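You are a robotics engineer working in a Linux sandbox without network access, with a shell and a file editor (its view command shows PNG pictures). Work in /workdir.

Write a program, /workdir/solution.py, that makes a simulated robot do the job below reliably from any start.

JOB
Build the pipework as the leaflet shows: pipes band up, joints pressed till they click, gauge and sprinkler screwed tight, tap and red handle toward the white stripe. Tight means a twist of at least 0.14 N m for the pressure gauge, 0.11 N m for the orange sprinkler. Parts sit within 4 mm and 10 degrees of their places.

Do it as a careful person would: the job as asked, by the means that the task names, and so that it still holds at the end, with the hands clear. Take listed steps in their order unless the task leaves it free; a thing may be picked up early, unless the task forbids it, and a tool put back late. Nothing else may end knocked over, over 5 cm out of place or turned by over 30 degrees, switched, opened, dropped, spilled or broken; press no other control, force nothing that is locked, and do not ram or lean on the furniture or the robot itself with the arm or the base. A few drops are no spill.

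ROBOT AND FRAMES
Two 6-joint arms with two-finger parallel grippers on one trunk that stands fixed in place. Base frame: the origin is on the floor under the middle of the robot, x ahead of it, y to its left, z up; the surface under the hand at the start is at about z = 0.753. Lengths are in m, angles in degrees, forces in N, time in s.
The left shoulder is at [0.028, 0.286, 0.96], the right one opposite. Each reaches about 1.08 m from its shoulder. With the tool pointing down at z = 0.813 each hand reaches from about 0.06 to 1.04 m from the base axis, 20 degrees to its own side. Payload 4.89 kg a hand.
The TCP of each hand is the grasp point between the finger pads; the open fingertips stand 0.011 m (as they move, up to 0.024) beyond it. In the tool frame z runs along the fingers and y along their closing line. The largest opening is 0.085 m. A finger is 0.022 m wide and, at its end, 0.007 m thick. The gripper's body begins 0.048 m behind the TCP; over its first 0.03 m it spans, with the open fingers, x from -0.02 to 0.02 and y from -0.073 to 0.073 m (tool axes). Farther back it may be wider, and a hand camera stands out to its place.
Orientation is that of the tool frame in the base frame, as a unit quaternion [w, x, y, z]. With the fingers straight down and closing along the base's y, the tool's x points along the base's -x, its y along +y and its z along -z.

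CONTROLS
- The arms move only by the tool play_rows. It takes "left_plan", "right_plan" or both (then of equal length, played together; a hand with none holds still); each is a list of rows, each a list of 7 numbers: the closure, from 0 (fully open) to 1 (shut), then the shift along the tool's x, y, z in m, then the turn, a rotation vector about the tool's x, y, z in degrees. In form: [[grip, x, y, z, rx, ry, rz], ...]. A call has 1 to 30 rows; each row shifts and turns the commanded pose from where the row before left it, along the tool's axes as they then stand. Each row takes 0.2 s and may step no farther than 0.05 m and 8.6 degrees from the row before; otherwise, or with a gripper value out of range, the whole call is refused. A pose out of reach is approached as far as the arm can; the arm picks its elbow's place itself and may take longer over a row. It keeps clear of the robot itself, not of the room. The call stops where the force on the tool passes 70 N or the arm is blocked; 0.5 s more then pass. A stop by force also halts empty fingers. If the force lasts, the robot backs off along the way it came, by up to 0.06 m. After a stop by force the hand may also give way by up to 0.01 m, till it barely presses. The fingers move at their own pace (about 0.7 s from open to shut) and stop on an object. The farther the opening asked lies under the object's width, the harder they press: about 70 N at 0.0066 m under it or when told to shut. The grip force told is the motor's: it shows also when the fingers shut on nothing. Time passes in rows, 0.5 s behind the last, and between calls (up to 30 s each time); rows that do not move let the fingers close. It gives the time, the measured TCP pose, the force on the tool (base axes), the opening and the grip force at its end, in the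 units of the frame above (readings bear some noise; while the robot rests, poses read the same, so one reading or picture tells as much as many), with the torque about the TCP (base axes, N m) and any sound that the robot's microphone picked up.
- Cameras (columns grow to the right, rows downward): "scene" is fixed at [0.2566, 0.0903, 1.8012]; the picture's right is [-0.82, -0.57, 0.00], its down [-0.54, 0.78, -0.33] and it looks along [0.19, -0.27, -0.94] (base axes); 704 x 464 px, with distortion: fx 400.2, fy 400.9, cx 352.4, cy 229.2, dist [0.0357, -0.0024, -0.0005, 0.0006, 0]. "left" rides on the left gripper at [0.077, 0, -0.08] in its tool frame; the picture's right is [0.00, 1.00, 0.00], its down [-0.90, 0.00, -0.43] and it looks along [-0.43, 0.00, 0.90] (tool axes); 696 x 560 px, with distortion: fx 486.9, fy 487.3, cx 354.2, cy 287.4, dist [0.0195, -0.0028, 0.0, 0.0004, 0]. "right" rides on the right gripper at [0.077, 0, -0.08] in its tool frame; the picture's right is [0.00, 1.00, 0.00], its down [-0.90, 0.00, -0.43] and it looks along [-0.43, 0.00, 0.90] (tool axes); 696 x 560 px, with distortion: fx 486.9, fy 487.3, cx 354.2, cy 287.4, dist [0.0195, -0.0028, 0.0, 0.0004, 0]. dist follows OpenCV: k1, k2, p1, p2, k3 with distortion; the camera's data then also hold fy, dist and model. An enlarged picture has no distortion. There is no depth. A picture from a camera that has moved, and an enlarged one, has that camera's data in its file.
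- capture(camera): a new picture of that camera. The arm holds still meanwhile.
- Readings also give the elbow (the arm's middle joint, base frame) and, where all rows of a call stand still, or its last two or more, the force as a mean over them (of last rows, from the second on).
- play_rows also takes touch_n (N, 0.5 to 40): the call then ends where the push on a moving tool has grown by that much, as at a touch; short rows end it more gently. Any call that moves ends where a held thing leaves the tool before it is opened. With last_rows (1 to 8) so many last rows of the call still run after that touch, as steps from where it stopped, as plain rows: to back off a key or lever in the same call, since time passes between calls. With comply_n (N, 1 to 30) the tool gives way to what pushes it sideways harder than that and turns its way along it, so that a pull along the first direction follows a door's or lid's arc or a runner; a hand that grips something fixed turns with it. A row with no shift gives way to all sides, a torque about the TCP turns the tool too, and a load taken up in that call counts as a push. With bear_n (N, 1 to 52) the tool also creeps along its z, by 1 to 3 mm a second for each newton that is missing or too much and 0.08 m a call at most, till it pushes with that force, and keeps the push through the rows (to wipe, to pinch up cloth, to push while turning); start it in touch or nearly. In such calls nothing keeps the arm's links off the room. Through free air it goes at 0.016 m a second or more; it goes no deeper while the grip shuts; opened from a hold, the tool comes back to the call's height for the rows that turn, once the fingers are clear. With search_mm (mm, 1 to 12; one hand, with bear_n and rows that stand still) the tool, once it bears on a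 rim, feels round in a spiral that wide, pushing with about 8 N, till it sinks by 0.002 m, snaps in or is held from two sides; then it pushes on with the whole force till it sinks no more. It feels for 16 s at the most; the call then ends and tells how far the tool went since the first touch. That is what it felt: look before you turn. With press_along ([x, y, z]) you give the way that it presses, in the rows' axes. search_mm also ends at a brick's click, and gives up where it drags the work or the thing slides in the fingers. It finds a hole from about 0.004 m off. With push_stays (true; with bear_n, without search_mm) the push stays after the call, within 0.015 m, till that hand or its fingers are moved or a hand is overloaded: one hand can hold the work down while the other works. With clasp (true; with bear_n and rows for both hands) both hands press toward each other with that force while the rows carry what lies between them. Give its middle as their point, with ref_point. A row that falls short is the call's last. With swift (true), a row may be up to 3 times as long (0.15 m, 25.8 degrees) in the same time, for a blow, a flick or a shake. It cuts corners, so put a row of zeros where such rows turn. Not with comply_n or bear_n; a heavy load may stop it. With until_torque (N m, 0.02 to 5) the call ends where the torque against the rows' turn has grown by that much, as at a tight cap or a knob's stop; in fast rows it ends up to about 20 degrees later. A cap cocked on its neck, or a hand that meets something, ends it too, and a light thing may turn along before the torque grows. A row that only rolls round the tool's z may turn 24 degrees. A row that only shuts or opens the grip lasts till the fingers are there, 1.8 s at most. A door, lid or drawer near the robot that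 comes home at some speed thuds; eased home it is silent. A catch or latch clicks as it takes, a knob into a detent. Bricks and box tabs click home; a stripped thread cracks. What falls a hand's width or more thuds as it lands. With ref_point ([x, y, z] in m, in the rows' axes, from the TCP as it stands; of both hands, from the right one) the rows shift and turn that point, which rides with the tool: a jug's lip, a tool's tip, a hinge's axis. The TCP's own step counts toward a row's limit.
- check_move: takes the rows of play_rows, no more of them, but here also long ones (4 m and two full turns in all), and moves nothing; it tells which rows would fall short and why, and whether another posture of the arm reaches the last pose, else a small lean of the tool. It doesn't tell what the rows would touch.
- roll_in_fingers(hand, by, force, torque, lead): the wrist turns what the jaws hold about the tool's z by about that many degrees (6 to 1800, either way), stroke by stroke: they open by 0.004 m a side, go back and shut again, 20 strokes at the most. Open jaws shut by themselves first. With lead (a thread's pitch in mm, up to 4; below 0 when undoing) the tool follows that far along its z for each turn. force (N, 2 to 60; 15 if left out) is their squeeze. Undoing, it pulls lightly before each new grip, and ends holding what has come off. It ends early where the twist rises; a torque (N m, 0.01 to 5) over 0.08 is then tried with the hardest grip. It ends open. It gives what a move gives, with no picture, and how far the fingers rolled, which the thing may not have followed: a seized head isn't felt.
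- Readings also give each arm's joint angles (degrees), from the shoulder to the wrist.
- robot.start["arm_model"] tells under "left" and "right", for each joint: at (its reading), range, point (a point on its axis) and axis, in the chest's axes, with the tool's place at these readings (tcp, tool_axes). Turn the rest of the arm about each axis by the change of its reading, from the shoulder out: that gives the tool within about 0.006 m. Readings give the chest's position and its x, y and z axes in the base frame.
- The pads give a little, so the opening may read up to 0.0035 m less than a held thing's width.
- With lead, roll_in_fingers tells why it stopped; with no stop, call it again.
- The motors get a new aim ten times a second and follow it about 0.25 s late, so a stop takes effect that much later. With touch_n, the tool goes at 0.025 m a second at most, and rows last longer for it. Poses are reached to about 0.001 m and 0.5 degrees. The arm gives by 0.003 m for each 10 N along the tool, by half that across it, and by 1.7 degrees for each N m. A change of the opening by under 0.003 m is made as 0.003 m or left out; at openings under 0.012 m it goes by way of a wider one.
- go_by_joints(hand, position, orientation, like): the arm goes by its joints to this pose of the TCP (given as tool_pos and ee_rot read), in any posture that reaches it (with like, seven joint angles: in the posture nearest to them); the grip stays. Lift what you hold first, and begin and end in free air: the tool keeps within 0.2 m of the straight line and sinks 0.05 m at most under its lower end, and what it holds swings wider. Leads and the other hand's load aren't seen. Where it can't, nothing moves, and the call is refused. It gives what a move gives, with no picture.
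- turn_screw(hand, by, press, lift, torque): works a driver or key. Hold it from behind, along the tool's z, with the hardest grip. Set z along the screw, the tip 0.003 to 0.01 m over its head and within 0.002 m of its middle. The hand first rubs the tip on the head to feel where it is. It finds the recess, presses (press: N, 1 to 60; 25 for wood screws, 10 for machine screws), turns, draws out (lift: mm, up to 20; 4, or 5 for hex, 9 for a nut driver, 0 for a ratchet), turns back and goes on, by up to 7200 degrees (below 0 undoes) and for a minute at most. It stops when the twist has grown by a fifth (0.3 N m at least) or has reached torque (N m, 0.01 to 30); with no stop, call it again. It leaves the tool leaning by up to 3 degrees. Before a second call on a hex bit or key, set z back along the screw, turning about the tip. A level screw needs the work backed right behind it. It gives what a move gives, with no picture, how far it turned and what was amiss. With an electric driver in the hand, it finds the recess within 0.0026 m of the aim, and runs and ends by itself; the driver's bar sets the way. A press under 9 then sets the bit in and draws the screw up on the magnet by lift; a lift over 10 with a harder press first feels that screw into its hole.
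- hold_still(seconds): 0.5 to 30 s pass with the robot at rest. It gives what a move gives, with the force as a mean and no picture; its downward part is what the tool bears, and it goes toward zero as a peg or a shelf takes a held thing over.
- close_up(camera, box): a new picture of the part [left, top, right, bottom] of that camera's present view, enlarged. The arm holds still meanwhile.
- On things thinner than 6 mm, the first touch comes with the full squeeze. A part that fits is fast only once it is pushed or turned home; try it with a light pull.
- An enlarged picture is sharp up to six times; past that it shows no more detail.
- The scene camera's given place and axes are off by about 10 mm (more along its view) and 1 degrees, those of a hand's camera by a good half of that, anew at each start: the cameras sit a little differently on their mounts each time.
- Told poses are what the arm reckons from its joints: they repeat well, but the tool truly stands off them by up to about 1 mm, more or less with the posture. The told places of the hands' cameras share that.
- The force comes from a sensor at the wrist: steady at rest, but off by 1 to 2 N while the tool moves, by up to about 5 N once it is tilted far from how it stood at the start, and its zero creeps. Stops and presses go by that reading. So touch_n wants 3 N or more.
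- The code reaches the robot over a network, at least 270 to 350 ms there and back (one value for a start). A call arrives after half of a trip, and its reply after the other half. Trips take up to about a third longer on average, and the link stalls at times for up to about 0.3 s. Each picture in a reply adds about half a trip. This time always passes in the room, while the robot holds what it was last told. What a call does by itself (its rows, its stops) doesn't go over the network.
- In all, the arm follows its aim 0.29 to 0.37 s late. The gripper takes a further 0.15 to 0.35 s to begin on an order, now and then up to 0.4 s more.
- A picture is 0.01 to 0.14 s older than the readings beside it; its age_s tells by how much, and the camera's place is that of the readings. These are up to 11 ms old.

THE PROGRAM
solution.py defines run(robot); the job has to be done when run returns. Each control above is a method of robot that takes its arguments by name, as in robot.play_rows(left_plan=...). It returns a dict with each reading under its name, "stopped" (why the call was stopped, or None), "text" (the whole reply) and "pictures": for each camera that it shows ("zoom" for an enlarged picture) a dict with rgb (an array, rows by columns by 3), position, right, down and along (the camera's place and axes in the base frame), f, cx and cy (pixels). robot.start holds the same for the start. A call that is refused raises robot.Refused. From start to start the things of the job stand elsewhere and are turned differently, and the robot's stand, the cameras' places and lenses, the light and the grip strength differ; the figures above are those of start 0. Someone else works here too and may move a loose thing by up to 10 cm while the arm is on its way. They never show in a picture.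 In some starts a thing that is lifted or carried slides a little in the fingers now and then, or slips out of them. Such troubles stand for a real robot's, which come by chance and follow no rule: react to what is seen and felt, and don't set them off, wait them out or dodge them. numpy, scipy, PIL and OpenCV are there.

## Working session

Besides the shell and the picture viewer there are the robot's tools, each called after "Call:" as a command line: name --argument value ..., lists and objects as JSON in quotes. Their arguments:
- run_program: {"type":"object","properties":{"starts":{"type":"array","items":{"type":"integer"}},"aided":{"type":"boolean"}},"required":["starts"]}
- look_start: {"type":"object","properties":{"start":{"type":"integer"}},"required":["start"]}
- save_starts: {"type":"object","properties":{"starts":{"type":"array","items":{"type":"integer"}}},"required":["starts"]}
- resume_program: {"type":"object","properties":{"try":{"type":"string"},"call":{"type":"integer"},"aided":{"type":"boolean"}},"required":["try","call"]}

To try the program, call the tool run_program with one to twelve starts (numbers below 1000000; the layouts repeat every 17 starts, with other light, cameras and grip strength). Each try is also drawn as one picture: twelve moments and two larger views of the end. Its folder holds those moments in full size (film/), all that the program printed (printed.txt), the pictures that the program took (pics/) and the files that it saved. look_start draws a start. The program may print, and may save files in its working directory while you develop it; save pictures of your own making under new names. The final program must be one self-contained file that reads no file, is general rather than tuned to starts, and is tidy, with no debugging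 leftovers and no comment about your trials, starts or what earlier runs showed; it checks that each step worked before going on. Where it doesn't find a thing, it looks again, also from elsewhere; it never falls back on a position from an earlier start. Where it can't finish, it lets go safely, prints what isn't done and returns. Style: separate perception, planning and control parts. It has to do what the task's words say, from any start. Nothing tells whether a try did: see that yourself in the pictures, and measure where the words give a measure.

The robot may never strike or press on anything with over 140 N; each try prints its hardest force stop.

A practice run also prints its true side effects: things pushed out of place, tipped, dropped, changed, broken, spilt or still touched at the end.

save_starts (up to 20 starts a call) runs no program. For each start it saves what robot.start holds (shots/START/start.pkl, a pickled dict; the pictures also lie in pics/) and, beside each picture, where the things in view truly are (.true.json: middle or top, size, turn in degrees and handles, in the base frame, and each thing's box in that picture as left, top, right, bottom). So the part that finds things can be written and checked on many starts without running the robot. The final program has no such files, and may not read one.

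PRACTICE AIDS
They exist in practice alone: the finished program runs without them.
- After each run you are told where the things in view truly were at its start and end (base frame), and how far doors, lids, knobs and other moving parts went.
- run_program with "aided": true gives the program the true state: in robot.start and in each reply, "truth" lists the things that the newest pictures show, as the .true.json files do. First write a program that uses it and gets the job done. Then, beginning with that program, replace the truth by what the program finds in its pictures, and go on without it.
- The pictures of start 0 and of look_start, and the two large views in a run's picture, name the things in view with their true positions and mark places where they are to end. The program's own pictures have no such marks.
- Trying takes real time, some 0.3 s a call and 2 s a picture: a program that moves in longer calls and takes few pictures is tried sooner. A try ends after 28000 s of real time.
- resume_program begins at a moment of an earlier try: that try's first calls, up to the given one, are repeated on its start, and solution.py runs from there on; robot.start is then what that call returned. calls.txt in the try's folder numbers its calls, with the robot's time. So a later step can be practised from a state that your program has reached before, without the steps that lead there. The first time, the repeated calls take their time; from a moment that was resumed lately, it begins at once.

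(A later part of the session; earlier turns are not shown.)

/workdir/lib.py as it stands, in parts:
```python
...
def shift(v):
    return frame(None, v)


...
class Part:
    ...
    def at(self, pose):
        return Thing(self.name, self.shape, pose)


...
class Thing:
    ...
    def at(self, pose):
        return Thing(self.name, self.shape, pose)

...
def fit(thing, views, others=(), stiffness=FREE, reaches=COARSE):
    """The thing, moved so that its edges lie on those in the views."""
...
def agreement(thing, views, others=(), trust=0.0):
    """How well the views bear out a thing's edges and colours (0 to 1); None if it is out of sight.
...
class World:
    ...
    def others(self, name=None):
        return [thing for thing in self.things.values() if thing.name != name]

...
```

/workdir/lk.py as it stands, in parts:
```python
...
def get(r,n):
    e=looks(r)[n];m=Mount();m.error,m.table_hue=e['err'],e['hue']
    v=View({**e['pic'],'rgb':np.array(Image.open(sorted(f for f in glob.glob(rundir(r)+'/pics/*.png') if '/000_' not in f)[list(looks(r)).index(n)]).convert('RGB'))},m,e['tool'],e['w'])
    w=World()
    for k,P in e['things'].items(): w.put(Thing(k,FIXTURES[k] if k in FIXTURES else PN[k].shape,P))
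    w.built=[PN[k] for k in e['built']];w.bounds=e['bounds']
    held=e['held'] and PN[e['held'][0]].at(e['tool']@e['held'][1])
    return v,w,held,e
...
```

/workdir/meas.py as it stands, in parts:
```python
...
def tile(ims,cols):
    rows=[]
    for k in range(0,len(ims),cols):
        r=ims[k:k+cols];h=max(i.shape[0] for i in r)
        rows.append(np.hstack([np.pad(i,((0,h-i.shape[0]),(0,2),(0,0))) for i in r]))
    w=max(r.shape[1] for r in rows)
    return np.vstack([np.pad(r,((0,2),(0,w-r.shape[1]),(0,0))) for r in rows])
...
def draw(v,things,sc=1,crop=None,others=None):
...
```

```bash
cd /workdir && cat src/50_planning.py
```

```text
# ======================================================================================
# Planning
# ======================================================================================

HOVER = 22 * MM
DRAG = 36 * MM
STROKE = 156


class Terrain:
    """A height map of the things on the table, widened by each of several margins.
    Whatever stays above it can come straight down and go straight up."""

    CELL, CORNER, SIZE = 1.5 * MM, np.array([0.15, -0.9]), (640, 1200)
    MARGINS = (1, 2, 3, 4, 8, 14)

    def __init__(self, things, table):
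        heights = np.full(self.SIZE, table, np.float32)
        for thing in things:
            points = apply(thing.pose, thing.shape.hull)
            np.maximum.at(heights.ravel(), self.cells(points), points[:, 2].astype(np.float32))
        heights = cv2.morphologyEx(heights, cv2.MORPH_CLOSE, np.ones((5, 5), np.uint8))
        self.heights, self.layers = heights.ravel(), []
        for width in range(1, self.MARGINS[-1] + 1):
            kernel = cv2.getStructuringElement(cv2.MORPH_CROSS if width % 2 else cv2.MORPH_RECT, (3, 3))
            heights = cv2.dilate(heights, kernel)
            if width in self.MARGINS:
                self.layers.append(heights.ravel())

    def cells(self, points):
        places = np.clip(((points[..., :2] - self.CORNER) / self.CELL).astype(int), 0, np.array(self.SIZE) - 1)
        return places[..., 0] * self.SIZE[1] + places[..., 1]

    def clearance(self, points):
        """The widest margin by which the points stay off everything; 0 if they do not."""
        cells, clearance = self.cells(points), 0.0
        for margin, layer in zip(self.MARGINS, self.layers):
            if (layer[cells] > points[:, 2] - 1.5 * MM).any():
                break
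            clearance = margin * self.CELL
        return clearance

    def lift(self, points):
        """How far the points have to rise to pass well over everything."""
        return (self.layers[-1][self.cells(points)] - points[:, 2]).max() + 20 * MM

    def is_level(self, points, height):
        """Whether the ground under the points lies at that height, with nothing standing close by."""
        cells = self.cells(points)
        return self.heights[cells].min() > height - 3 * MM and self.layers[-2][cells].max() < height + 3 * MM

    def room(self, spots):
        """The radius of the level ground around each spot."""
        radii = np.arange(2, 52, 4) * MM
        around = spots[:, None, None] + radii[:, None, None] * Lathe.ring(1, 0.2)
        level = (np.abs(self.heights[self.cells(around)] - around[..., 2]) < 3 * MM).all(2)
        return 4 * MM * np.cumprod(level, axis=1).sum(1)


@dataclass
class Grasp:
    """A way to hold a part."""

    part: Part
    hold: np.ndarray  # the part's pose in the tool frame
    width: float
    opening: float  # wide enough to come down around the part and to leave it
    merit: float

    @property
    def slant(self):
        """The angle between the hand and the part's axis; 0 for a grasp from its top."""
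        return angle_between(self.hold[:3, 2], -Z)

    def tool(self, pose):
        """Where the tool is when the part is at a pose."""
        return pose @ inverse(self.hold)


def plumb(thing):
    """The pose of a thing that stands, rid of a slight lean."""
    if angle_between(thing.axis, Z) > 5:
        return thing.pose
    return shift(thing.middle) @ swing(thing.axis, Z) @ shift(-thing.middle) @ thing.pose


def jaw_frames(part, thing):
    """Tool frames, set between the fingertips, from which a part might be pinched; each with a merit."""
    tilt = angle_between(thing.axis, Z)
    if tilt < 35:
        for spin in range(0, 360, 15) if part.shape.round else (90, -90, 65, -65, 115, -115):
            merit = 0 if part.shape.round or abs(spin) == 90 else -2
            for higher, pitch in ((0, 0), (4, 0), (1, 14), (1, -14), (6, 32), (6, -32)):
                jaws = thing.pose @ place(0, 0, part.tip_height + higher) @ pointing_down(spin, pitch)
                yield jaws, merit - higher / 2 - min(abs(pitch), 16) / 4
        return
    slender = part.shape.round and part.shape.height > 0.05
    bites = {6: 0.3, 3: 0.2, 0: 0.1, -3: 0} if slender else {6: 0.3, 3: -2.4, 11: 0.5, 15: 0.7}
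    for (rank, waist), toward, lean, pitch, flip, (bite, merit) in itertools.product(
            enumerate(apply(thing.pose, np.array(part.waists) * MM)),
            range(0, 360, 45) if tilt > 155 else [heading(thing.axis)],
            (0, -12, 12), (0, -20, 20, 30, 35, 40, 50, 55, 60, 65), (0, 180), bites.items()):
        if bite * np.cos(np.radians(pitch)) + 11 * abs(np.sin(np.radians(pitch))) > 2.9 + slender:
            rotation = turn(thing.axis, lean) @ pointing_down(toward, pitch) @ turn(Z, flip)
            yield shift(waist) @ rotation @ place(0, 0, bite), merit - abs(lean) / 6 - rank
    if part.shape.round and not slender and abs(tilt - 90) < 25:
        down = unit(thing.axis * thing.axis[2] - Z)
        lengthwise = frame(np.c_[np.cross(thing.axis, down), thing.axis, down], thing.middle)
        for pitch, flip, bite in itertools.product((0, -20, 20, -40, 40), (0, 180), (11, 8, 5)):
            yield lengthwise @ turn(Y, pitch) @ turn(Z, flip) @ place(0, 0, bite), bite / 3 - 5


def pinch(thing, jaws):
    """The tool pose that centres the jaws on a thing, the width that they close to, and the
    opening with which they just pass it on their way down. None if it offers no hold there."""
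    def span(drop):
        x, y, z = apply(inverse(raised(jaws, drop)) @ thing.pose, thing.shape.hull).T
        return y[(np.abs(x) < 11 * MM) & (z < 0) & (z > -0.037)]
    between = span(0)
    if len(between) < 10 or not 10 * MM < np.ptp(between) < 0.06:
        return None
    middle, width = (between.max() + between.min()) / 2, np.ptp(between)
    passing = 2 * np.abs(np.concatenate([between, span(0.012), span(0.024)]) - middle).max()
    return jaws @ shift([0, middle, -fingertip_reach(width)]), width, passing


def within(bounds, points, margin):
    return all((points @ normal).max() + margin < point @ normal for point, normal in bounds)


def parking(linkage, bounds):
    """A tucked-in pose of an arm, swung as far outward as the room allows."""
    for angle in range(32, -5, -4):
        spot = apply(turn(Z, np.sign(linkage.root[1]) * angle), [0.3, linkage.offset, 0.24])
        pose = linkage.pose(linkage.root + spot, -Z, 0)
        if within(bounds, linkage.chain(pose)[4:], ARM_RADIUS + 0.02):
            break
    return pose


class Planner:
    """Chooses poses and paths for one arm among the things as they are now known."""

    UNDERSIDE = ARM_RADIUS * np.r_[[-Z], unit(Lathe.ring(1, 0.8) - Z), Lathe.ring(1, 0.8)]

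    def __init__(self, world, linkage, partner, start, without=None):
        self.world, self.linkage, self.partner, self.start = world, linkage, partner, start
        self.terrain = Terrain(world.others(without), world.table)
        parked = parking(partner, world.bounds)
        self.parked = np.r_[partner.chain(parked), apply(parked, np.outer((0, -0.08, -0.16), Z))][:, None]

    def body(self, pose, riders):
        """Points around the arm and those that ride with the tool; None where the arm may not go."""
        chain = self.linkage.chain(pose)
        if chain is None:
            return None
        riders = apply(pose, riders)
        if (not within(self.world.bounds, chain, ARM_RADIUS) or not within(self.world.bounds, riders, 0)
                or np.linalg.norm(self.parked - np.r_[chain, riders[::150]], axis=2).min() < 2 * ARM_RADIUS):
            return None
        return np.r_[riders, (chain[:, None] + self.UNDERSIDE).reshape(-1, 3)]

    def clearance(self, pose, opening):
        body = self.body(pose, hand_hull(round(opening / MM)))
        return 0.0 if body is None else self.terrain.clearance(body)

    def turning_room(self, pose, opening, stroke):
        """The least clearance while the hand turns through a stroke about its own axis."""
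        if self.linkage.roll(pose) + stroke > ROLL_LIMIT - 8:
            return 0.0
        return min(self.clearance(pose @ turn(Z, angle), opening) for angle in range(0, stroke + 1, 26))

    def effort(self, pose):
        """A small penalty for a long way to a pose, and for one near the wrist's limit."""
        roll = self.linkage.roll(pose)
        return abs(roll - self.linkage.roll(self.start)) / 200 + max(0.0, abs(roll) - 150) / 8

    def route(self, goal, riders):
        """Corners of a path to a goal: up as far as needed, across, and down."""
        def leg(start, end):
            poses = self.linkage.between(start, end, np.linspace(0, 1, 25))
            bodies = [self.body(pose, riders) for pose in poses]
            lifts = [(pose[2, 3], self.terrain.lift(apply(pose, riders) if body is None else body))
                     for pose, body in zip(poses, bodies)]
            cruise = max(map(sum, lifts)) if any(lift > 0 for _, lift in lifts) else 0
            corners = [raised(pose, cruise - pose[2, 3]) for pose in (start, end) if pose[2, 3] < cruise - MM]
            return corners + [end], sum(body is None for body in bodies)

        def detour(share):
            middle = (self.start[:3, 3] + goal[:3, 3]) / 2
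            position = middle + share * (np.array([0.55, 0, self.world.table + 0.3]) - middle)
            via = self.linkage.pose(position, -Z, (self.linkage.roll(self.start) + self.linkage.roll(goal)) / 2)
            return [first + second for first, second in zip(leg(self.start, via), leg(via, goal))]

        corners, faults = leg(self.start, goal)
        if faults:
            corners, faults = min([(corners, faults), detour(0.3), detour(0.7)], key=lambda path: path[1])
        return corners

    def viewpoints(self, target, distance, count, pitches=(5, -8), name=None):
        """Poses that show a target from directions well apart, in an order that spares the wrist."""
        options = []
        for farther, pitch, yaw in itertools.product((1, 1.25, 1.55), pitches, range(0, 360, 20)):
            pose = looking_at(target, farther * distance, yaw, pitch)
            body, eye = self.body(pose, hand_hull(85)), apply(pose, CAMERA_PLACE)
            if body is not None and self.terrain.lift(body) < 0:
                hidden = name and any(other.hides(target[None], eye)[0] for other in self.world.others(name))
                options.append((pose, eye - target, 25 * farther + 40 * bool(hidden) + 12 * self.effort(pose)
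                                + 10 * pitches.index(pitch)))
        chosen = []
        while options and len(chosen) < count:
            merits = [min([50] + [angle_between(line, other) for _, other, _ in chosen]) - cost
                      for _, line, cost in options]
            chosen.append(options.pop(int(np.argmax(merits))))
        poses = sorted((pose for pose, _, _ in chosen), key=self.linkage.roll)
        return poses[::-1] if poses and self.effort(poses[-1]) < self.effort(poses[0]) else poses

    def grasps(self, part, thing, slants=(0, 180), least_merit=-9):
        """The ways in which the hand can take a part that rests somewhere, best first."""
        thing, grasps = thing.at(plumb(thing)), []
        for jaws, merit in jaw_frames(part, thing):
            slant = angle_between(jaws[:3, 2], -thing.axis)
            if merit < least_merit or not slants[0] <= slant <= slants[1] or self.linkage.chain(jaws) is None:
                continue
            pose, width, passing = pinch(thing, jaws) or (None, 0, 0)
            if pose is None or (slant < 1 and abs((inverse(jaws) @ pose)[1, 3]) > MM):
                continue
            options = []
            for opening in np.minimum(passing + np.array([14, 9, 5]) * MM, FULL_OPENING):
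                stretch = fingertip_reach(width) - fingertip_reach(opening)
                clearance = self.clearance(pose @ shift(stretch * Z), opening)
                options.append((min(clearance, (opening - passing) / 2), opening))
                if clearance >= (opening - passing) / 2:
                    break
            clearance, opening = max(options)
            if clearance > 0 and self.clearance(pose, width) > 0:
                merit += clearance / MM - self.effort(pose) - angle_between(pose[:3, 2], -Z) / 60
                grasps.append(Grasp(part, inverse(pose) @ thing.pose, width, opening, merit))
        return sorted(grasps, key=lambda grasp: -grasp.merit)

    def mounting(self, grasp):
        """The turn about its seat with which a held part is best built in, or None."""
        part, options = grasp.part, []
        if grasp.slant > (10 if part.twist else 24):
            return None
        for spin in range(0, 360, 15) if part.shape.round else [0]:
            goal = self.world.seat(part) @ turn(Z, spin)
            if self.linkage.chain(raised(grasp.tool(goal), part.depth * MM + HOVER)) is not None:
                clearance = self.turning_room(grasp.tool(goal), grasp.width + 12 * MM, STROKE if part.twist else 0)
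                if clearance > 0:
                    options.append((min(clearance / MM, 12) / 3 - self.effort(grasp.tool(goal)), spin))
        return turn(Z, max(options)[1]) if options else None

    def square_on(self, pose, height, opening, stroke=0):
        """A tool pose on a part's axis, with the fingertips at a height on it and room to turn by a stroke."""
        def merit(tool):
            clearance = self.turning_room(tool, opening + 10 * MM, stroke)
            return min(clearance / MM, 12) / 3 - self.effort(tool) if clearance > 0 else -np.inf
        tools = [pose @ shift((height + fingertip_reach(opening)) * Z) @ pointing_down(spin)
                 for spin in range(0, 360, 15)]
        best = max(tools, key=merit)
        return best if merit(best) > -np.inf else None

    def free_spots(self):
        """Level places on the fittings board and on the table between the boards, the roomy ones first."""
        board, pipes = (self.world[name].pose for name in ("fittings board", "pipe board"))
        row = shift((board[:3, 3] + pipes[:3, 3]) / 2) @ turn(Z, heading(board[:3, 3] - pipes[:3, 3]))
        spots = np.r_[apply(board, grid(DECKS["fittings board"] * Z, 0.1, 0.01)),
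                      apply(row, grid(np.zeros(3), (gap(board, pipes)[0] / 2, 0.11), 0.015))]
        rooms, chosen = self.terrain.room(spots), []
        for k in np.argsort(-rooms, kind="stable"):
            if rooms[k] > 0.026 and (np.linalg.norm(spots[chosen] - spots[k], axis=1) > 0.025).all():
                chosen.append(k)
        chosen.sort(key=lambda k: 0.08 * np.linalg.norm(spots[k] - self.start[:3, 3]) - min(rooms[k], 0.044))
        return spots[chosen]

    def placings(self, grasp, rotation, spots, spare):
        """Poses on the spots at which a held part, turned so, can be let go, with or without room to spare."""
        shape = grasp.part.shape
        turned = rotation @ shift(-shape.middle)
        resting = raised(turned, -apply(turned, shape.points)[:, 2].min())
        for spot in spots:
            poses = [shift(spot) @ turn(Z, spin) @ resting for spin in range(0, 360, 20)]
            for pose in sorted(poses, key=lambda pose: self.effort(grasp.tool(pose))):
                if self.terrain.is_level(apply(pose, shape.points), spot[2]) and all(
                        self.clearance(grasp.tool(turn_about(spot, Z, angle) @ pose), grasp.opening) > spare * 5 * MM
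                        for angle in ((0, -8, 8) if spare else (0,))):
                    yield pose

    def standing(self, grasp, spare=True):
        """Where a held part can be stood upright, or None. One that is held from above has to go
        where an arm that reaches its seat can take it."""
        part, spots = grasp.part, self.free_spots
        if apply(grasp.tool(np.eye(4)), hand_hull(round(grasp.width / MM)))[:, 2].min() < spare * 1.5 * MM:
            return None
        if grasp.slant < 24:
            above = (part.shape.height + 2 * HOVER) * Z
            able = [arm for arm in (self.linkage, self.partner) if arm.reaches(self.world.seat(part)[:3, 3] + above)]
            spots = [spot for spot in spots if any(arm.reaches(spot + above) for arm in able)]
        return next(self.placings(grasp, turn(X, part.lean), spots, spare), None)

    def laying(self, grasp, spare=True):
        """Where a held part can be laid, or None; with room to spare, it is easy to stand up from there."""
        approach = flat(grasp.hold[2, :3])
        if np.linalg.norm(approach) < 0.3:
            return None
        for pose in itertools.islice(self.placings(grasp, swing(approach, -Z), self.free_spots, spare), 80):
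            if not spare or self.righting_grasp(grasp.part, grasp.part.at(pose), least_merit=0):
                return pose
        return None

    def staging(self, grasp):
        """Where to put down a held part that cannot be built in as it is held, or None."""
        for spare, find in ((True, self.standing), (False, self.standing), (True, self.laying), (False, self.laying)):
            pose = find(grasp, spare)
            if pose is not None:
                return pose
        return None

    def righting_grasp(self, part, thing, least_merit=-9):
        """A grasp with which a part that lies can be stood up, or None."""
        return next((grasp for grasp in self.grasps(part, thing, (25, 66), least_merit)[:10]
                     if grasp.merit > least_merit + 3 and self.standing(grasp) is not None), None)

    def direct_grasp(self, part):
        """A grasp with which a part can be built in at once, or None."""
        hopeless = set()
        for grasp in self.grasps(part, self.world[part.name], (0, 15)):
            kind = tuple(np.round(grasp.hold[:3, 2 * part.shape.round:3], 2).ravel())
            if kind not in hopeless and self.mounting(grasp) is not None:
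                return grasp
            hopeless.add(kind)
        return None

    def staging_grasp(self, part):
        """A grasp with which a part can be put down again in a handier way, or None."""
        thing = self.world[part.name]
        grasps = self.grasps(part, thing)
        if angle_between(thing.axis, Z) < 35:
            return next((grasp for grasp in grasps[:6] if self.standing(grasp) is not None), None)
        righting = self.righting_grasp(part, thing)
        for grasp in [grasp for grasp in grasps if 30 < grasp.slant < 152][:6]:
            if righting and righting.merit > min(2.5, grasp.merit - 1.5):
                break
            if self.laying(grasp) is not None:
                return grasp
        return righting

    def ways_out(self, part):
        """The directions in which a hemmed-in part can slide, the most promising first."""
        thing, options = self.world[part.name], []
        upper = thing.points[thing.points[:, 2] > thing.points[:, 2].min() + 4 * MM]
        ends = [self.world[name].middle for name in ("pipe board", "fittings board")]
        for angle in range(0, 360, 30):
            way = turn(Z, heading(thing.axis) + angle)[:3, 0]
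            swept = np.concatenate([upper + share * DRAG * way for share in (0.3, 0.6, 1)])
            if all(other.distance(swept).min() > -3 * MM for other in self.world.others(part.name)):
                goal = thing.middle + DRAG * way
                crowding = self.terrain.heights[self.terrain.cells(grid(goal, 0.06, 4 * MM))] - thing.middle[2]
                astray = abs(np.cross(unit(ends[1] - ends[0]), goal - ends[0])[2])
                options.append((np.maximum(crowding, -0.02).mean() + 0.1 * max(0, astray - 0.1), way))
        return [way for _, way in sorted(options, key=lambda option: option[0])]

    def dragging(self, part):
        """Where shut fingertips come down, behind or on a hemmed-in part, and which way they move it; or None."""
        thing, unmoved = self.world[part.name], Planner(self.world, self.linkage, self.partner, self.start)
        points, pads = thing.points, np.concatenate([pad.corners() for pad in pad_solids(0)])
        middle = points[np.linalg.norm(flat(points - thing.middle), axis=1) < 12 * MM]
        top, foot = middle[middle[:, 2].argmax()], np.r_[thing.middle[:2], points[:, 2].min()]
        for way, behind, pitch, yaw in itertools.product(
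                self.ways_out(part), (True, False), (0, 20, -20, 35, -35, -50), range(0, 360, 45)):
            tool = pointing_down(heading(way) + yaw, pitch)
            corners = apply(tool, pads)
            tip = corners[corners[:, 2] < corners[:, 2].min() + MM]
            rear = ((points - foot) @ way).min() - np.ptp(tip @ way) / 2 - 4 * MM
            tool[:3, 3] = (foot + rear * way + 5 * MM * Z if behind else top - 4 * MM * (way + Z)) - tip.mean(0)
            if (all(self.clearance(shift(share * DRAG * way) @ tool, 0) > 0 for share in (0, 0.3, 0.6, 1))
                    and unmoved.clearance(tool if behind else raised(tool, 12 * MM), 0) > 0):
                return tool, way
        return None
```

```bash
cd /workdir && export OMP_NUM_THREADS=1 && W=170 ./lg 021_start187 113 118;  W=170 ./lg 021_start187 172 187; W=150 ./lg 021_start187 262 300 q | head -20; rm -f v/a.jpg; python3 lk.py 021_start187:174:socket:1.5:190 021_start187:181:h:1.3:190 021_start187:183:h:1.3:190 021_start187:189:socket:1.3:190 021_start187:193:socket:4:190 021_start187:197:socket:4:190
```

```text
113 250 . r 3 [685.9 -101.8 951.1] j6 68 w27.9 F [0 0 0] T [0.08 -0.01 -0.01] 
114 252 . r 8 {touch_n: 10} [686.0 -101.5 930.2] j6 68 w27.9 F [-1 0 7] T [0.05 0.06 0.01] snap 
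115 254 . r 4 [685.7 -101.9 930.1] j6 68 w27.9 F [1 2 0] T [0.16 -0.08 0.01] 
116 256 . r 2 [685.7 -101.9 930] j6 67 w43.3 F [0 0 0] T [0.07 0 0.02] 
117 257 . r 3 [685.6 -101.8 957.6] j6 67 w43.3 F [0 0 0] T [0.09 -0.02 -0.01] 
118 257 confirm valve True 0.51 [680 -94.8 892.6] t0 err[0 0.2 0.6] T0
118 257 recover SETBACK the valve does not sit right
172 373 confirm socket True 0.51 [450 -380.4 773.7] t60 err[0 -0.4 -1.3] T60
172 373 find_loose socket True 0.51 [450 -380.4 773.7] t60 err[0 -0.4 -1.3] T60
172 373 pick socket right merit 6.2 slant 60 w 30.3 open 44
173 377 . r 7 [449.4 -380.5 829.6] j6 157 w44.3 F [0 0 0] T [0.05 -0.06 0] 
174 377 confirm socket True 0.57 [450.2 -379.9 773.7] t60 err[0.2 0.1 -1.3] T60
175 379 . r 2 [449.2 -380.6 823.1] j6 157 w44.3 F [-1 0 0] T [0.05 -0.10 0.02] 
176 381 . r 7 {touch_n: 6} [449.1 -380.2 790.6] j6 157 w44.3 F [0 0 0] T [0.05 -0.01 0] 
177 383 . r 2 [449.0 -380 790.8] j6 157 w30.9 F [0 0 0] T [0.03 0 0.01] 
178 385 . r 4 [449.1 -380.1 819.3] j6 157 w30.9 F [1 0 0] T [0.03 0.02 0] 
178 385 set_down socket [510.9 -415.9 763.7] t0
179 392 . r 30 [477.6 -393.9 831.3] j6 -9 w30.9 F [1 1 -1] T [-0.12 -0.04 -0.03] 
180 399 . r 27 [500.7 -403.8 812.3] j6 -144 w30.9 F [1 1 -1] T [-0.21 -0.07 -0.11] 
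181 399 in hand socket 0.27 mid[0.1 -0.6 2.7] foot[4.5 -0.8 7.9] rot[0.2 20.6 0.3] [512.7 -416.9 803.5] t21 err[2.7 -1.9 -1.5] T0
182 402 . r 9 [501.5 -405.9 819.6] j6 -140 w30.9 F [1 0 0] T [-0.09 -0.02 -0.05] 
183 402 in hand socket 0.28 mid[-0.1 0.1 0.7] foot[-0.3 0 0.5] rot[0.2 -1.0 0.2] [510.9 -416.2 804.6] t1 err[2.9 -1.2 -2.4] T20
184 404 . r 3 [501.6 -405.9 803.6] j6 -140 w30.9 F [0 0 0] T [-0.09 -0.05 0] 
185 407 . r 9 {touch_n: 3.5} [501.6 -405.8 798.5] j6 -140 w30.9 F [0 0 0] T [-0.11 -0.03 -0.02] STOP8 touch 
186 408 . r 2 [501.6 -405.8 798.5] j6 -140 w44.1 F [1 0 0] T [-0.10 0.03 -0.05] 
187 410 . r 4 [501.4 -405.8 828.3] j6 -140 w44.1 F [0 0 0] T [-0.10 -0.07 -0.03] 
187 410 pick socket right merit 6.7 slant 0 w 30.3 open 44
268 594 confirm reducer True 0.60 [569.8 -197.0 911.4] t0 err[-0.2 0 -0.6] T0
268 594 build reducer misfit [0.4 1.0 0.2]
268 594 recover SETBACK there is no way to take the socket
269 598 take_stock [568 -196 998]
276 616 confirm header True 0.48 [599.3 -173.8 784.8] t0 err[0.3 -0.8 0.8] T0
276 616 confirm gauge True 0.62 [576.9 -377.6 784.4] t2 err[0.9 -0.6 0.4] T0
276 616 recover SETBACK there is no way to take the socket
277 619 take_stock [597 -147 1072]
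283 630 confirm header True 0.51 [599.6 -173.7 784.8] t0 err[0.6 -0.7 0.8] T0
283 630 recover SETBACK there is no way to take the socket
284 633 take_stock [554 -184 1072]
290 650 confirm header True 0.53 [599.3 -173.7 784.8] t0 err[0.3 -0.7 0.8] T0
290 650 confirm gauge True 0.58 [576.8 -377.3 784.3] t1 err[0.8 -0.3 0.3] T0
290 650 recover SETBACK there is no way to take the socket
291 654 take_stock [582 -135 1072]
297 664 confirm header True 0.52 [599.5 -173.7 784.8] t0 err[0.5 -0.7 0.8] T0
297 664 recover SETBACK there is no way to take the socket
298 668 take_stock [538 -171 1073]
```

View /workdir/v/a.jpg

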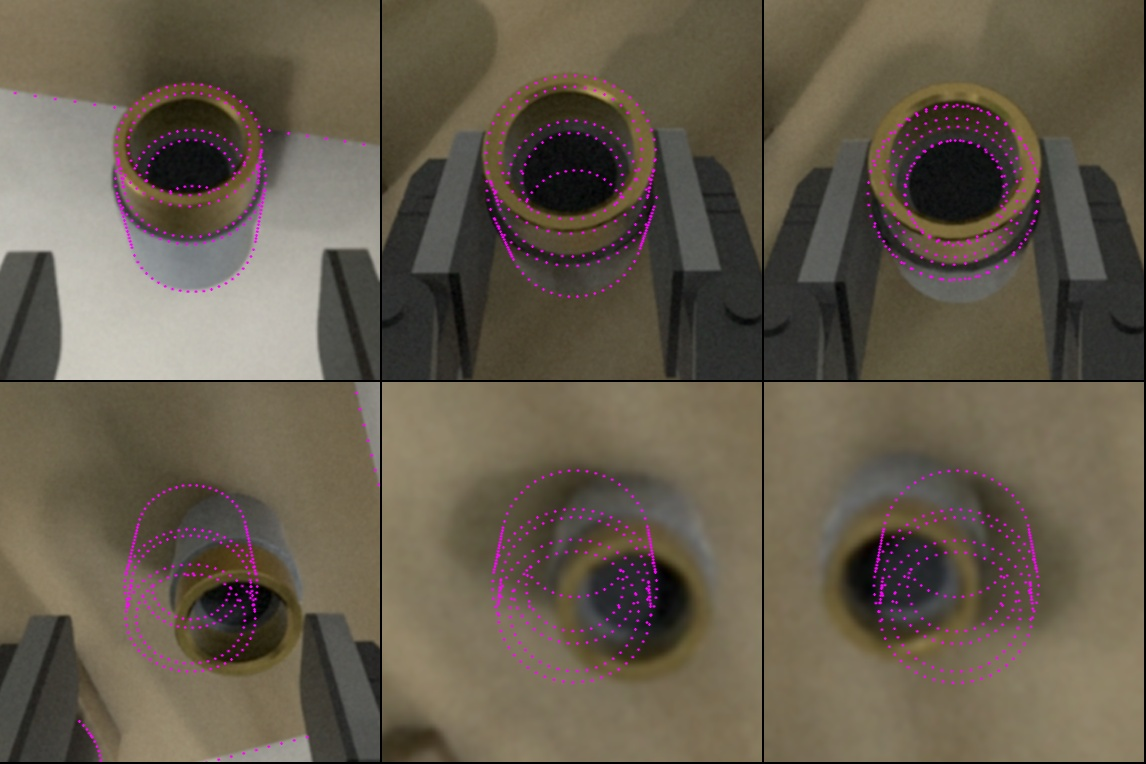

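```bash
cd /workdir && sed -n 1,150p src/35_search.py
```

```text
# ======================================================================================
# Perception: searching pictures for a shape, and judging what was found
# ======================================================================================

# Logarithms of red to green, blue to green and brightness, each relative to the table top.
HUES = {"grey": (-0.04, 0.08, -0.3), "white": (-0.01, 0.05, 0.05), "black": (0, 0.02, -1.15),
        "bore": (-0.03, 0.04, -1.2), "wood": (0.14, -0.2, -0.4), "brass": (0.22, -0.55, -0.55),
        "orange": (0.66, -0.75, -0.05), "red": (1.0, -0.06, -0.35), "yellow": (0.16, -1.0, -0.5),
        "green": (-0.65, -0.36, -0.4), "mint": (-0.34, -0.19, -0.2), "blue": (-0.4, 0.48, -0.4)}
DIRECTIONS = 8


def likeness(colour, hues):
    """How well picture hues match a colour, 0 to 1, allowing for shade and for the glare of metal."""
    expected, dark = np.array(HUES[colour], np.float32), colour in ("bore", "black")
    width = (0.15 if dark else 0.05) + 0.27 * np.hypot(*expected[:2])
    errors = (hues - expected) / np.float32([width, width, 0.55])
    errors[errors[:, 2] < 0, 2] *= 0.3 if dark else 0.75
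    glare = 0.4 * (hues[:, 2] > 0.15) * (colour == "brass")
    return np.maximum(np.exp(-0.5 * (errors ** 2).sum(1)), glare, dtype=np.float32)


def agreement(thing, views, others=(), trust=0.0):
    """How well the views bear out a thing's edges and colours (0 to 1); None if it is out of sight.
    The colours count as matching at least as far as it is trusted to be that thing."""
    edges, colours, hues = [], [], []
    points, normals = thing.points, thing.shape.normals @ thing.pose[:3, :3].T
    for view in views:
        outline = view.outline(thing, others)
        facing = np.flatnonzero((unit(view.eye - points) * normals).sum(1) > 0.25)
        facing = facing[view.sees(points[facing] + MM * normals[facing], [thing, *others])]
        if len(outline) > 12 and len(facing) > 12:
            _, _, offsets, clarity, scale = edge_equations(view, thing, outline, 1.5 * MM)
            edges.append(clarity * np.exp(-(0.7 * offsets / scale) ** 2))
            colours.append(thing.shape.colours[facing])
            hues.append(hue_of(sample(view.tone, view.project(points[facing])[None])[0]) - view.mount.table_hue)
    if sum(map(len, edges)) < 40:
        return None
    colours, hues = np.concatenate(colours), np.concatenate(hues)
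    matches = [likeness(colour, hues[colours == colour]).mean()
               for colour in HUES if (colours == colour).sum() > 8] or [0.5]
    return float(np.concatenate(edges).mean() * max(trust, (np.mean(matches) * min(matches)) ** 0.25))


@functools.cache
def sketch(shape, azimuth, elevation):
    """A few of the edges, and of the skin points of each colour, that show from one direction."""
    eye = shape.middle + 0.35 * (turn(Z, azimuth) @ turn(Y, -elevation))[:3, 0]
    shuffled = np.random.default_rng(0).permutation
    facing = shuffled(np.flatnonzero((unit(eye - shape.points) * shape.normals).sum(1) > 0.3))[:400]
    facing = facing[~shape.hides(shape.points[facing] + MM * shape.normals[facing], eye)]
    skin = {colour: shape.points[facing[shape.colours[facing] == colour][:14]] for colour in HUES}
    return (shuffled(shape.edges(eye, 1.4 * shape.step))[:70],
            {colour: points for colour, points in skin.items() if len(points) > 5})


class Overhead:
    """A view redrawn as a map of a level plane, with its edges split by direction."""

    def __init__(self, view, low, high, level, cell):
        self.eye, self.low, self.level, self.cell = view.eye, low[:2], level, cell
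        x, y = np.meshgrid(np.arange(low[0], high[0], cell), np.arange(low[1], high[1], cell))
        pixels = view.project(np.dstack([x, y, np.full_like(x, level)]))
        blur = 0.4 * cell * view.focal[0] / (view.eye[2] - level)
        tone = sample(cv2.GaussianBlur(view.tone, (0, 0), blur), pixels)
        fingers = np.zeros(view.size[::-1], np.uint8)
        for solid in hand_solids(view.opening_mm)[:10]:
            corners = view.project(apply(view.tool, solid.corners())).astype(np.int32)
            cv2.fillConvexPoly(fingers, cv2.convexHull(corners), 1)
        self.unseen = (~view.contains(pixels, 2) | (sample(fingers, pixels) > 0)).ravel()
        self.width, self.hue, self.colours = x.shape[1], hue_of(tone.reshape(-1, 3)) - view.mount.table_hue, {}
        dy, dx = (slope.reshape(-1, 3) for slope in np.gradient(tone, axis=(0, 1)))
        xx, xy, yy = (dx * dx).sum(1), (dx * dy).sum(1), (dy * dy).sum(1)
        angles = np.arange(DIRECTIONS, dtype=np.float32)[:, None] * np.pi / DIRECTIONS
        along = np.cos(angles) ** 2 * xx + np.sin(2 * angles) * xy + np.sin(angles) ** 2 * yy
        self.edges = (xx + yy - along) / (xx + yy + 3 * along + 0.05 ** 2)
        self.edges[:, self.unseen] = 0.3

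    def places(self, points):
        drop = (self.eye[2] - self.level) / np.maximum(self.eye[2] - points[..., 2:], MM)
        return (self.eye[:2] + (points[..., :2] - self.eye[:2]) * drop - self.low) / self.cell

    def index(self, places):
        return np.round(places).astype(np.int32) @ np.int32([1, self.width])

    def colour(self, name):
        if name not in self.colours:
            self.colours[name] = np.where(self.unseen, np.float32(0.4), likeness(name, self.hue))
        return self.colours[name]

    def match(self, shape, pose, middles):
        """How well the shape, turned as in pose, matches with its middle at each of some nearby places."""
        sight = apply(inverse(pose), self.eye) - shape.middle
        azimuth, elevation = heading(sight), 90 - angle_between(sight, Z)
        centre = self.places(apply(pose, shape.middle))
        if shape.round:
            pose, azimuth = pose @ turn(Z, azimuth), 0
        edges, skin = sketch(shape, 20 * round(azimuth / 20), 6 * round(elevation / 6))
        starts = self.index(self.places(middles))[:, None]
        places = self.places(apply(pose, edges[:, 0]))
        along = self.places(apply(pose, edges[:, 0] + MM * edges[:, 1])) - places
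        layers = np.round(np.arctan2(along[:, 1], along[:, 0]) * DIRECTIONS / np.pi).astype(int) % DIRECTIONS
        outline = self.edges.take(starts + self.index(places - centre) + layers * len(self.hue), mode="clip")
        matches = [self.colour(name).take(starts + self.index(self.places(apply(pose, points)) - centre),
                                          mode="clip").mean(1) for name, points in skin.items()]
        return outline.mean(1) * np.sqrt(np.mean(matches, axis=0))


def scan(thing, turns, spots, views, others=(), count=1):
    """The likeliest few poses of a thing that rests, turned in one of some ways, on one of the spots."""
    shape = thing.shape
    heights = [-apply(rotation, shape.points - shape.middle)[:, 2].min() for rotation in turns]
    margin, level = 1.5 * shape.radius + 0.03, np.median(spots[:, 2]) + np.median(heights)
    maps = [Overhead(view, spots.min(0) - margin, spots.max(0) + margin, level, grain(shape) / 2) for view in views]
    seen = np.array([view.sees(spots + np.median(heights) * Z, others) for view in views])
    tile_size = (45 * grain(shape), 45 * grain(shape), 5 * MM)
    tiles = np.unique((spots - spots.min(0)) // tile_size, axis=0, return_inverse=True)[1].ravel()
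    scores = np.zeros((len(turns), len(spots)))
    for tile in range(tiles.max() + 1):
        for overhead, visible in zip(maps, seen):
            here = np.flatnonzero((tiles == tile) & visible)
            for k, (rotation, height) in enumerate(zip(turns, heights) if len(here) else ()):
                middles = spots[here] + height * Z
                pose = shift(middles.mean(0)) @ rotation @ shift(-shape.middle)
                scores[k, here] += overhead.match(shape, pose, middles)
    scores /= seen.sum(0) + 0.3
    found, axes = [], np.array([rotation[:3, 2] for rotation in turns])
    for _ in range(count):
        k, spot = np.unravel_index(scores.argmax(), scores.shape)
        found.append(thing.at(shift(spots[spot] + heights[k] * Z) @ turns[k] @ shift(-shape.middle)))
        alike = axes @ axes[k] > 0.75 if shape.round else [gap(turns[k], other)[1] < 40 for other in turns]
        scores[np.ix_(alike, np.linalg.norm(spots - spots[spot], axis=1) < 0.7 * shape.radius)] = 0
    return found


def grain(shape):
    """How finely a search for the shape has to step."""
    return max(3 * MM, shape.radius / 22)


def spins(shape, rotation=np.eye(4)):
    """A rotation turned about the vertical in steps fine enough for a search."""
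    lever = shape.radius * (np.hypot(*rotation[:2, 2]) if shape.round else 1)
    return [turn(Z, 360 * f) @ rotation for f in spread(2 * np.pi * lever, 2.7 * grain(shape))]


def resting_turns(shape):
    """The ways in which a part may stand, lean or lie."""
    if shape.round:
        leans = [turn(X, tilt) for tilt in ((0, 22, 70, 93, 112, 160, 180) if shape.height < 0.05 else (0, 90))]
```

```bash
cd /workdir && cat src/30_vision.py; cat t6.py
```

```text
# ======================================================================================
# Perception: pictures, and fitting shapes to their edges
# ======================================================================================


@dataclass(eq=False)
class Thing:
    name: str
    shape: Shape
    pose: np.ndarray

    @property
    def middle(self):
        return apply(self.pose, self.shape.middle)

    @property
    def axis(self):
        return self.pose[:3, 2]

    @property
    def points(self):
        return apply(self.pose, self.shape.points)

    def at(self, pose):
        return Thing(self.name, self.shape, pose)

    def distance(self, points):
        return self.shape.distance(apply(inverse(self.pose), points))

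    def hides(self, points, eye):
        way = unit(points - eye)
        to_middle = self.middle - eye
        hidden = to_middle @ to_middle - (way @ to_middle) ** 2 < (self.shape.radius + 3 * MM) ** 2
        if hidden.any():
            back = inverse(self.pose)
            hidden[hidden] = self.shape.hides(apply(back, points[hidden]), apply(back, eye))
        return hidden


class Mount:
    """How a camera truly sits, relative to its told place, and how it shows the table's colour."""

    def __init__(self):
        self.error, self.table_hue = np.eye(4), np.array([0, -0.09, 5.0], np.float32)

    def balance(self, views):
        """Take the commonest pale colour in the middle of the views as the table's."""
        hues = np.concatenate([hue_of(view.tone[200:420:4, ::4].reshape(-1, 3)) for view in views])
        for width in (0.17, 0.1, 0.05):
            near = np.linalg.norm((hues - self.table_hue) / (width, width, 0.8), axis=1) < 1
            if near.any():
                self.table_hue = np.median(hues[near], axis=0)


class View:
    """One picture with its camera model, and the hand and its load that were in front of it."""

    def __init__(self, picture, mount, tool, opening, load=()):
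        axes = np.array([picture["right"], picture["down"], picture["along"]], float).T
        self.told = frame(Rotation.from_matrix(axes).as_matrix(), picture["position"])
        self.mount, self.tool, self.opening_mm, self.load = mount, tool, round(opening / MM, 1), load
        self.lens = np.array([[picture["f"], 0, picture["cx"]],
                              [0, picture.get("fy", picture["f"]), picture["cy"]], [0, 0, 1]])
        self.focal = np.diag(self.lens)[:2]
        raw = np.ascontiguousarray(picture["rgb"], np.uint8)
        self.size = np.array(raw.shape[1::-1])
        straight, _ = cv2.initUndistortRectifyMap(self.lens, np.array(picture.get("dist", [0.0] * 5), float),
                                                  None, self.lens, raw.shape[1::-1], cv2.CV_32FC2)
        rgb = cv2.remap(raw, straight, None, cv2.INTER_CUBIC, borderMode=cv2.BORDER_REPLICATE)
        self.tone = np.log(cv2.GaussianBlur(rgb.astype(np.float32), (0, 0), 0.7) + 40)

    @property
    def pose(self):
        return self.told @ self.mount.error

    @property
    def eye(self):
        return self.pose[:3, 3]

    def project(self, points):
        seen = apply(inverse(self.pose), points) @ self.lens.T
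        return seen[..., :2] / np.maximum(seen[..., 2:], 1e-3)

    def contains(self, pixels, border=7):
        return ((pixels > border) & (pixels < self.size - 1 - border)).all(-1)

    def sees(self, points, others):
        seen = self.contains(self.project(points))
        for other in (*others, *self.load):
            seen[seen] = ~other.hides(points[seen], self.eye)
        points, eye = apply(inverse(self.tool), points), apply(inverse(self.tool), self.eye)
        for solid in hand_solids(self.opening_mm)[:10]:
            seen[seen] = ~solid.hides(points[seen], eye)
        return seen

    def outline(self, thing, others, step=None):
        """The visible edge points of a thing and their tangents, in the thing's frame."""
        rows = thing.shape.edges(apply(inverse(thing.pose), self.eye), step or 0.7 * thing.shape.step)
        return rows[self.sees(apply(thing.pose, rows[:, 0] + 0.5 * MM * rows[:, 2]), others), :2]

    def across(self, points, tangents):
        """Pixels of edge points, and the picture directions across those edges."""
        pixels = self.project(points)
        along = unit(self.project(points + 0.5 * MM * tangents) - pixels)
        return pixels, along[:, ::-1] * (1, -1)

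    def nearest_edges(self, pixels, normals, reach):
        """How far along each normal the likeliest edge lies, and how clear it is (0 to 1)."""
        taps = np.arange(-np.ceil(reach) - 2, np.ceil(reach) + 3)
        line = pixels[:, None] + taps[:, None] * normals[:, None]
        aside = (normals[:, ::-1] * (1.5, -1.5))[:, None]
        left, middle, right = (sample(self.tone, line + k * aside) for k in (-1, 0, 1))
        profile = (left + middle + right) / 3
        slope = np.linalg.norm(profile[:, 2:] - profile[:, :-2], axis=2)
        before, here, after = slope[:, :-2], slope[:, 1:-1], slope[:, 2:]
        askew = np.linalg.norm(right - left, axis=2)[:, 2:-2]
        clarity = here ** 2 / (here ** 2 + 2 * askew ** 2 + 0.06 ** 2) * (here >= before) * (here > after)
        offsets = taps[2:-2] + 0.5 * (after - before) / np.maximum(2 * here - before - after, 1e-6)
        best = np.argmax(clarity * np.exp(-(taps[2:-2] / reach) ** 2), 1)[:, None]
        return np.take_along_axis(offsets, best, 1)[:, 0], np.take_along_axis(clarity, best, 1)[:, 0]


def sample(image, pixels):
    """Picture values at a (rows, columns, 2) array of pixel places."""
    return cv2.remap(image, np.asarray(pixels, np.float32), None, cv2.INTER_LINEAR,
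                     borderMode=cv2.BORDER_REPLICATE)


def hue_of(tones):
    """Logarithms of red to green, of blue to green, and of the brightness."""
    levels = np.log(np.exp(tones) - 32)
    return np.c_[levels[:, ::2] - levels[:, 1:2], levels.max(1)]


def edge_equations(view, thing, outline, reach, guide=None):
    """Linear equations that tie a small move of the thing, or of the camera, to the edges that
    the view shows. A guide, the thing's pose in the camera's frame, stands in for those edges."""
    points = apply(thing.pose, outline[:, 0])
    pixels, normals = view.across(points, outline[:, 1] @ thing.pose[:3, :3].T)
    seen = apply(inverse(view.pose), points)
    reach = float(np.clip(reach * view.focal[0] / np.median(seen[:, 2]), 1.5, 30))
    offsets, clarity = view.nearest_edges(pixels, normals, reach)
    if guide is not None:
        offsets = ((view.project(apply(view.pose @ guide, outline[:, 0])) - pixels) * normals).sum(1)
        clarity = np.ones_like(clarity)
    pull = normals * view.focal / seen[:, 2:]
    pull = np.c_[pull, -(pull * seen[:, :2]).sum(1) / seen[:, 2]]
    of_camera = -np.c_[pull, np.cross(seen, pull)]
    pull = pull @ view.pose[:3, :3].T
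    of_thing = np.c_[pull, np.cross(points - thing.middle, pull)]
    return of_thing, of_camera, np.clip(offsets, -60, 60), clarity, np.full(len(points), 0.4 * reach)


def solve_robustly(jacobian, offsets, clarity, scale, stiffness, drift):
    """A step that explains the offsets, discounting outliers and held back by a prior."""
    step = np.zeros(jacobian.shape[1])
    for tightness in (0.6, 1.0, 1.5):
        weights = clarity / (1 + (tightness * (offsets - jacobian @ step) / scale) ** 2)
        weighted = jacobian.T * weights
        step = np.linalg.solve(weighted @ jacobian + stiffness, weighted @ offsets - stiffness @ drift)
    return step


def nudge(step, centre):
    return shift(centre + step[:3]) @ frame(cv2.Rodrigues(step[3:])[0]) @ shift(-centre)


def leeway(across, height, tilt, spin):
    """Prior stiffness of a pose that may be off by so many mm and degrees."""
    return np.diag(np.r_[np.array([across, across, height]) * MM, np.radians([tilt, tilt, spin])] ** -2)


FREE, STANDING = leeway(4, 4, 8, 8), leeway(4, 4, 0.001, 8)
WIDE, COARSE, FINE = (9, 8, 7, 6, 5, 5, 4, 4, 3, 3, 2, 1), (5, 4, 3, 2.5, 2, 1.5, 1, 1), (2, 1.5, 1, 0.7, 0.7)


def fit(thing, views, others=(), stiffness=FREE, reaches=COARSE):
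    """The thing, moved so that its edges lie on those in the views."""
    first = thing
    for round_, reach in enumerate(reaches):
        if round_ % 2 == 0:
            outlines = [(view, view.outline(thing, others)) for view in views]
        terms = [edge_equations(view, thing, outline, reach * MM)
                 for view, outline in outlines if len(outline) > 5]
        if not terms:
            break
        jacobian, _, *measured = (np.concatenate(column) for column in zip(*terms))
        drift = np.r_[thing.middle - first.middle, np.radians(rotation_vector(thing.pose @ inverse(first.pose)))]
        step = solve_robustly(jacobian, *measured, stiffness, drift)
        if thing.shape.round:
            step[3:] -= (step[3:] @ thing.axis) * thing.axis
        thing = thing.at(nudge(step, thing.middle) @ thing.pose)
    return thing
# agreement terms for true things and ghosts (things at places they have left)
from lk import *
import lib
def terms(thing,views,others):
    l=lib.likeness;a=agreement(thing,views,others)
    if a is None: return None
    lib.likeness=lambda c,h:np.ones(len(h));e=agreement(thing,views,others);lib.likeness=l
    return e,a/e
out=[]
for r in sys.argv[1:]:
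    old={}
    for n,e in looks(r).items():
        if n<40: continue
        v,w,h,e=get(r,n);v.load=[h] if h else []
        for p in PARTS:
            T=e['T'].get(NAMES[p.name])
            if p.name in w and p not in w.built and p.name not in old: old[p.name]=w[p.name]
            for t in ([w[p.name]] if p.name in w else [])+([old[p.name]] if p in w.built else []):
                d=np.linalg.norm(t.middle-v.eye)
                if d>.42 or not v.contains(v.project(t.middle),60): continue
                ghost=t is old.get(p.name) and p in w.built
                if not ghost and (not T or np.linalg.norm(t.middle-T['centre'])>.005 or (d>.17 and n%5)): continue
                o=w.others(p.name);x=terms(fit(t,[v],o,RESTING),[v],o)
                if x: out.append((p.name,ghost,d,*x,r,n))
pickle.dump(out,open('/tmp/terms.pkl','wb'))
for p in PARTS:
    s=f'{p.name:12s}'
    for g in (False,True):
        A=np.array([o[3:5] for o in out if o[0]==p.name and o[1]==g]).reshape(-1,2)
        q=(100,90,50) if g else (0,10,50)
        if len(A): s+=f' | {len(A):3d} '+' '.join(k+str(np.round(100*np.percentile(x,q)).astype(int)) for k,x in (('e',A[:,0]),('c',A[:,1]),('a',A.prod(1))))
    print(s)
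```

```bash
cd /workdir && export OMP_NUM_THREADS=1 && cat > t9.py <<'E'
# colour/edge terms of one thing: terms(thing,views,others)
from lk import *
import lib
def terms(thing,views,others=()):
    l=lib.likeness;rec={}
    def spy(c,h): r=l(c,h);rec[c]=(len(h),round(float(r.mean()),2),np.round(np.median(h,0),2));return r
    lib.likeness=spy;a=agreement(thing,views,others)
    lib.likeness=lambda c,h:np.ones(len(h));e=agreement(thing,views,others);lib.likeness=l
    return a and round(a,2),e and round(e,2),rec
E
python3 - <<'E'
from t9 import *
r='021_start187'
for n in (174,181):
    v,w,h,e=get(r,n);t=h or w['socket'];print(n,terms(t,[v]),v.mount.table_hue)
vs=[get(r,n)[0] for n in (193,195,197)];v,w,h,e=get(r,197);t=w['socket'];t=t.at(shift(np.array(e['T']['threaded socket']['centre'])-t.middle)@t.pose);t=fit(t,vs,w.others('socket'))
for v in vs: print(terms(t,[v],w.others('socket')))
v,w,h,e=get(r,211);vs=[get(r,n)[0] for n in (205,207,209)];t=w['socket']
for v in vs: print(terms(t,[v],w.others('socket')))
cv2.imwrite('v/a.jpg',tile([draw(v,[t],4,(t.middle,170)) for v in vs]+[cv2.resize(draw(v,[t]),(340,340)) for v in vs],3))
E
```

```text
174 (0.48, 0.64, {'grey': (105, 0.78, array([-0.06,  0.08, -0.51], dtype=float32)), 'bore': (58, 0.59, array([-0.06,  0.06, -2.46], dtype=float32)), 'brass': (141, 0.49, array([ 0.13, -0.5 , -1.04], dtype=float32))}) [ 0.02 -0.07  5.25]
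181 (0.17, 0.62, {'grey': (19, 0.01, array([-0.02, -0.06, -2.  ], dtype=float32)), 'bore': (54, 0.67, array([-0.05,  0.07, -2.54], dtype=float32)), 'brass': (103, 0.51, array([ 0.13, -0.47, -1.04], dtype=float32))}) [ 0.02 -0.07  5.25]
(0.22, 0.42, {'grey': (70, 0.16, array([ 0.01, -0.05, -1.08], dtype=float32)), 'bore': (42, 0.74, array([-0.06,  0.13, -1.76], dtype=float32)), 'brass': (109, 0.52, array([ 0.13, -0.44, -0.94], dtype=float32))})
(0.31, 0.43, {'grey': (64, 0.48, array([-0.02,  0.03, -0.86], dtype=float32)), 'bore': (46, 0.79, array([-0.07,  0.12, -1.79], dtype=float32)), 'brass': (104, 0.48, array([ 0.14, -0.39, -0.97], dtype=float32))})
(0.27, 0.43, {'grey': (75, 0.28, array([-0.01, -0.  , -1.  ], dtype=float32)), 'bore': (48, 0.76, array([-0.06,  0.13, -1.8 ], dtype=float32)), 'brass': (112, 0.52, array([ 0.13, -0.42, -0.92], dtype=float32))})
(None, None, {})
(0.42, 0.47, {'grey': (88, 0.77, array([-0.03,  0.03, -0.39], dtype=float32))})
(0.33, 0.38, {'grey': (109, 0.78, array([-0.03,  0.03, -0.33], dtype=float32))})
```

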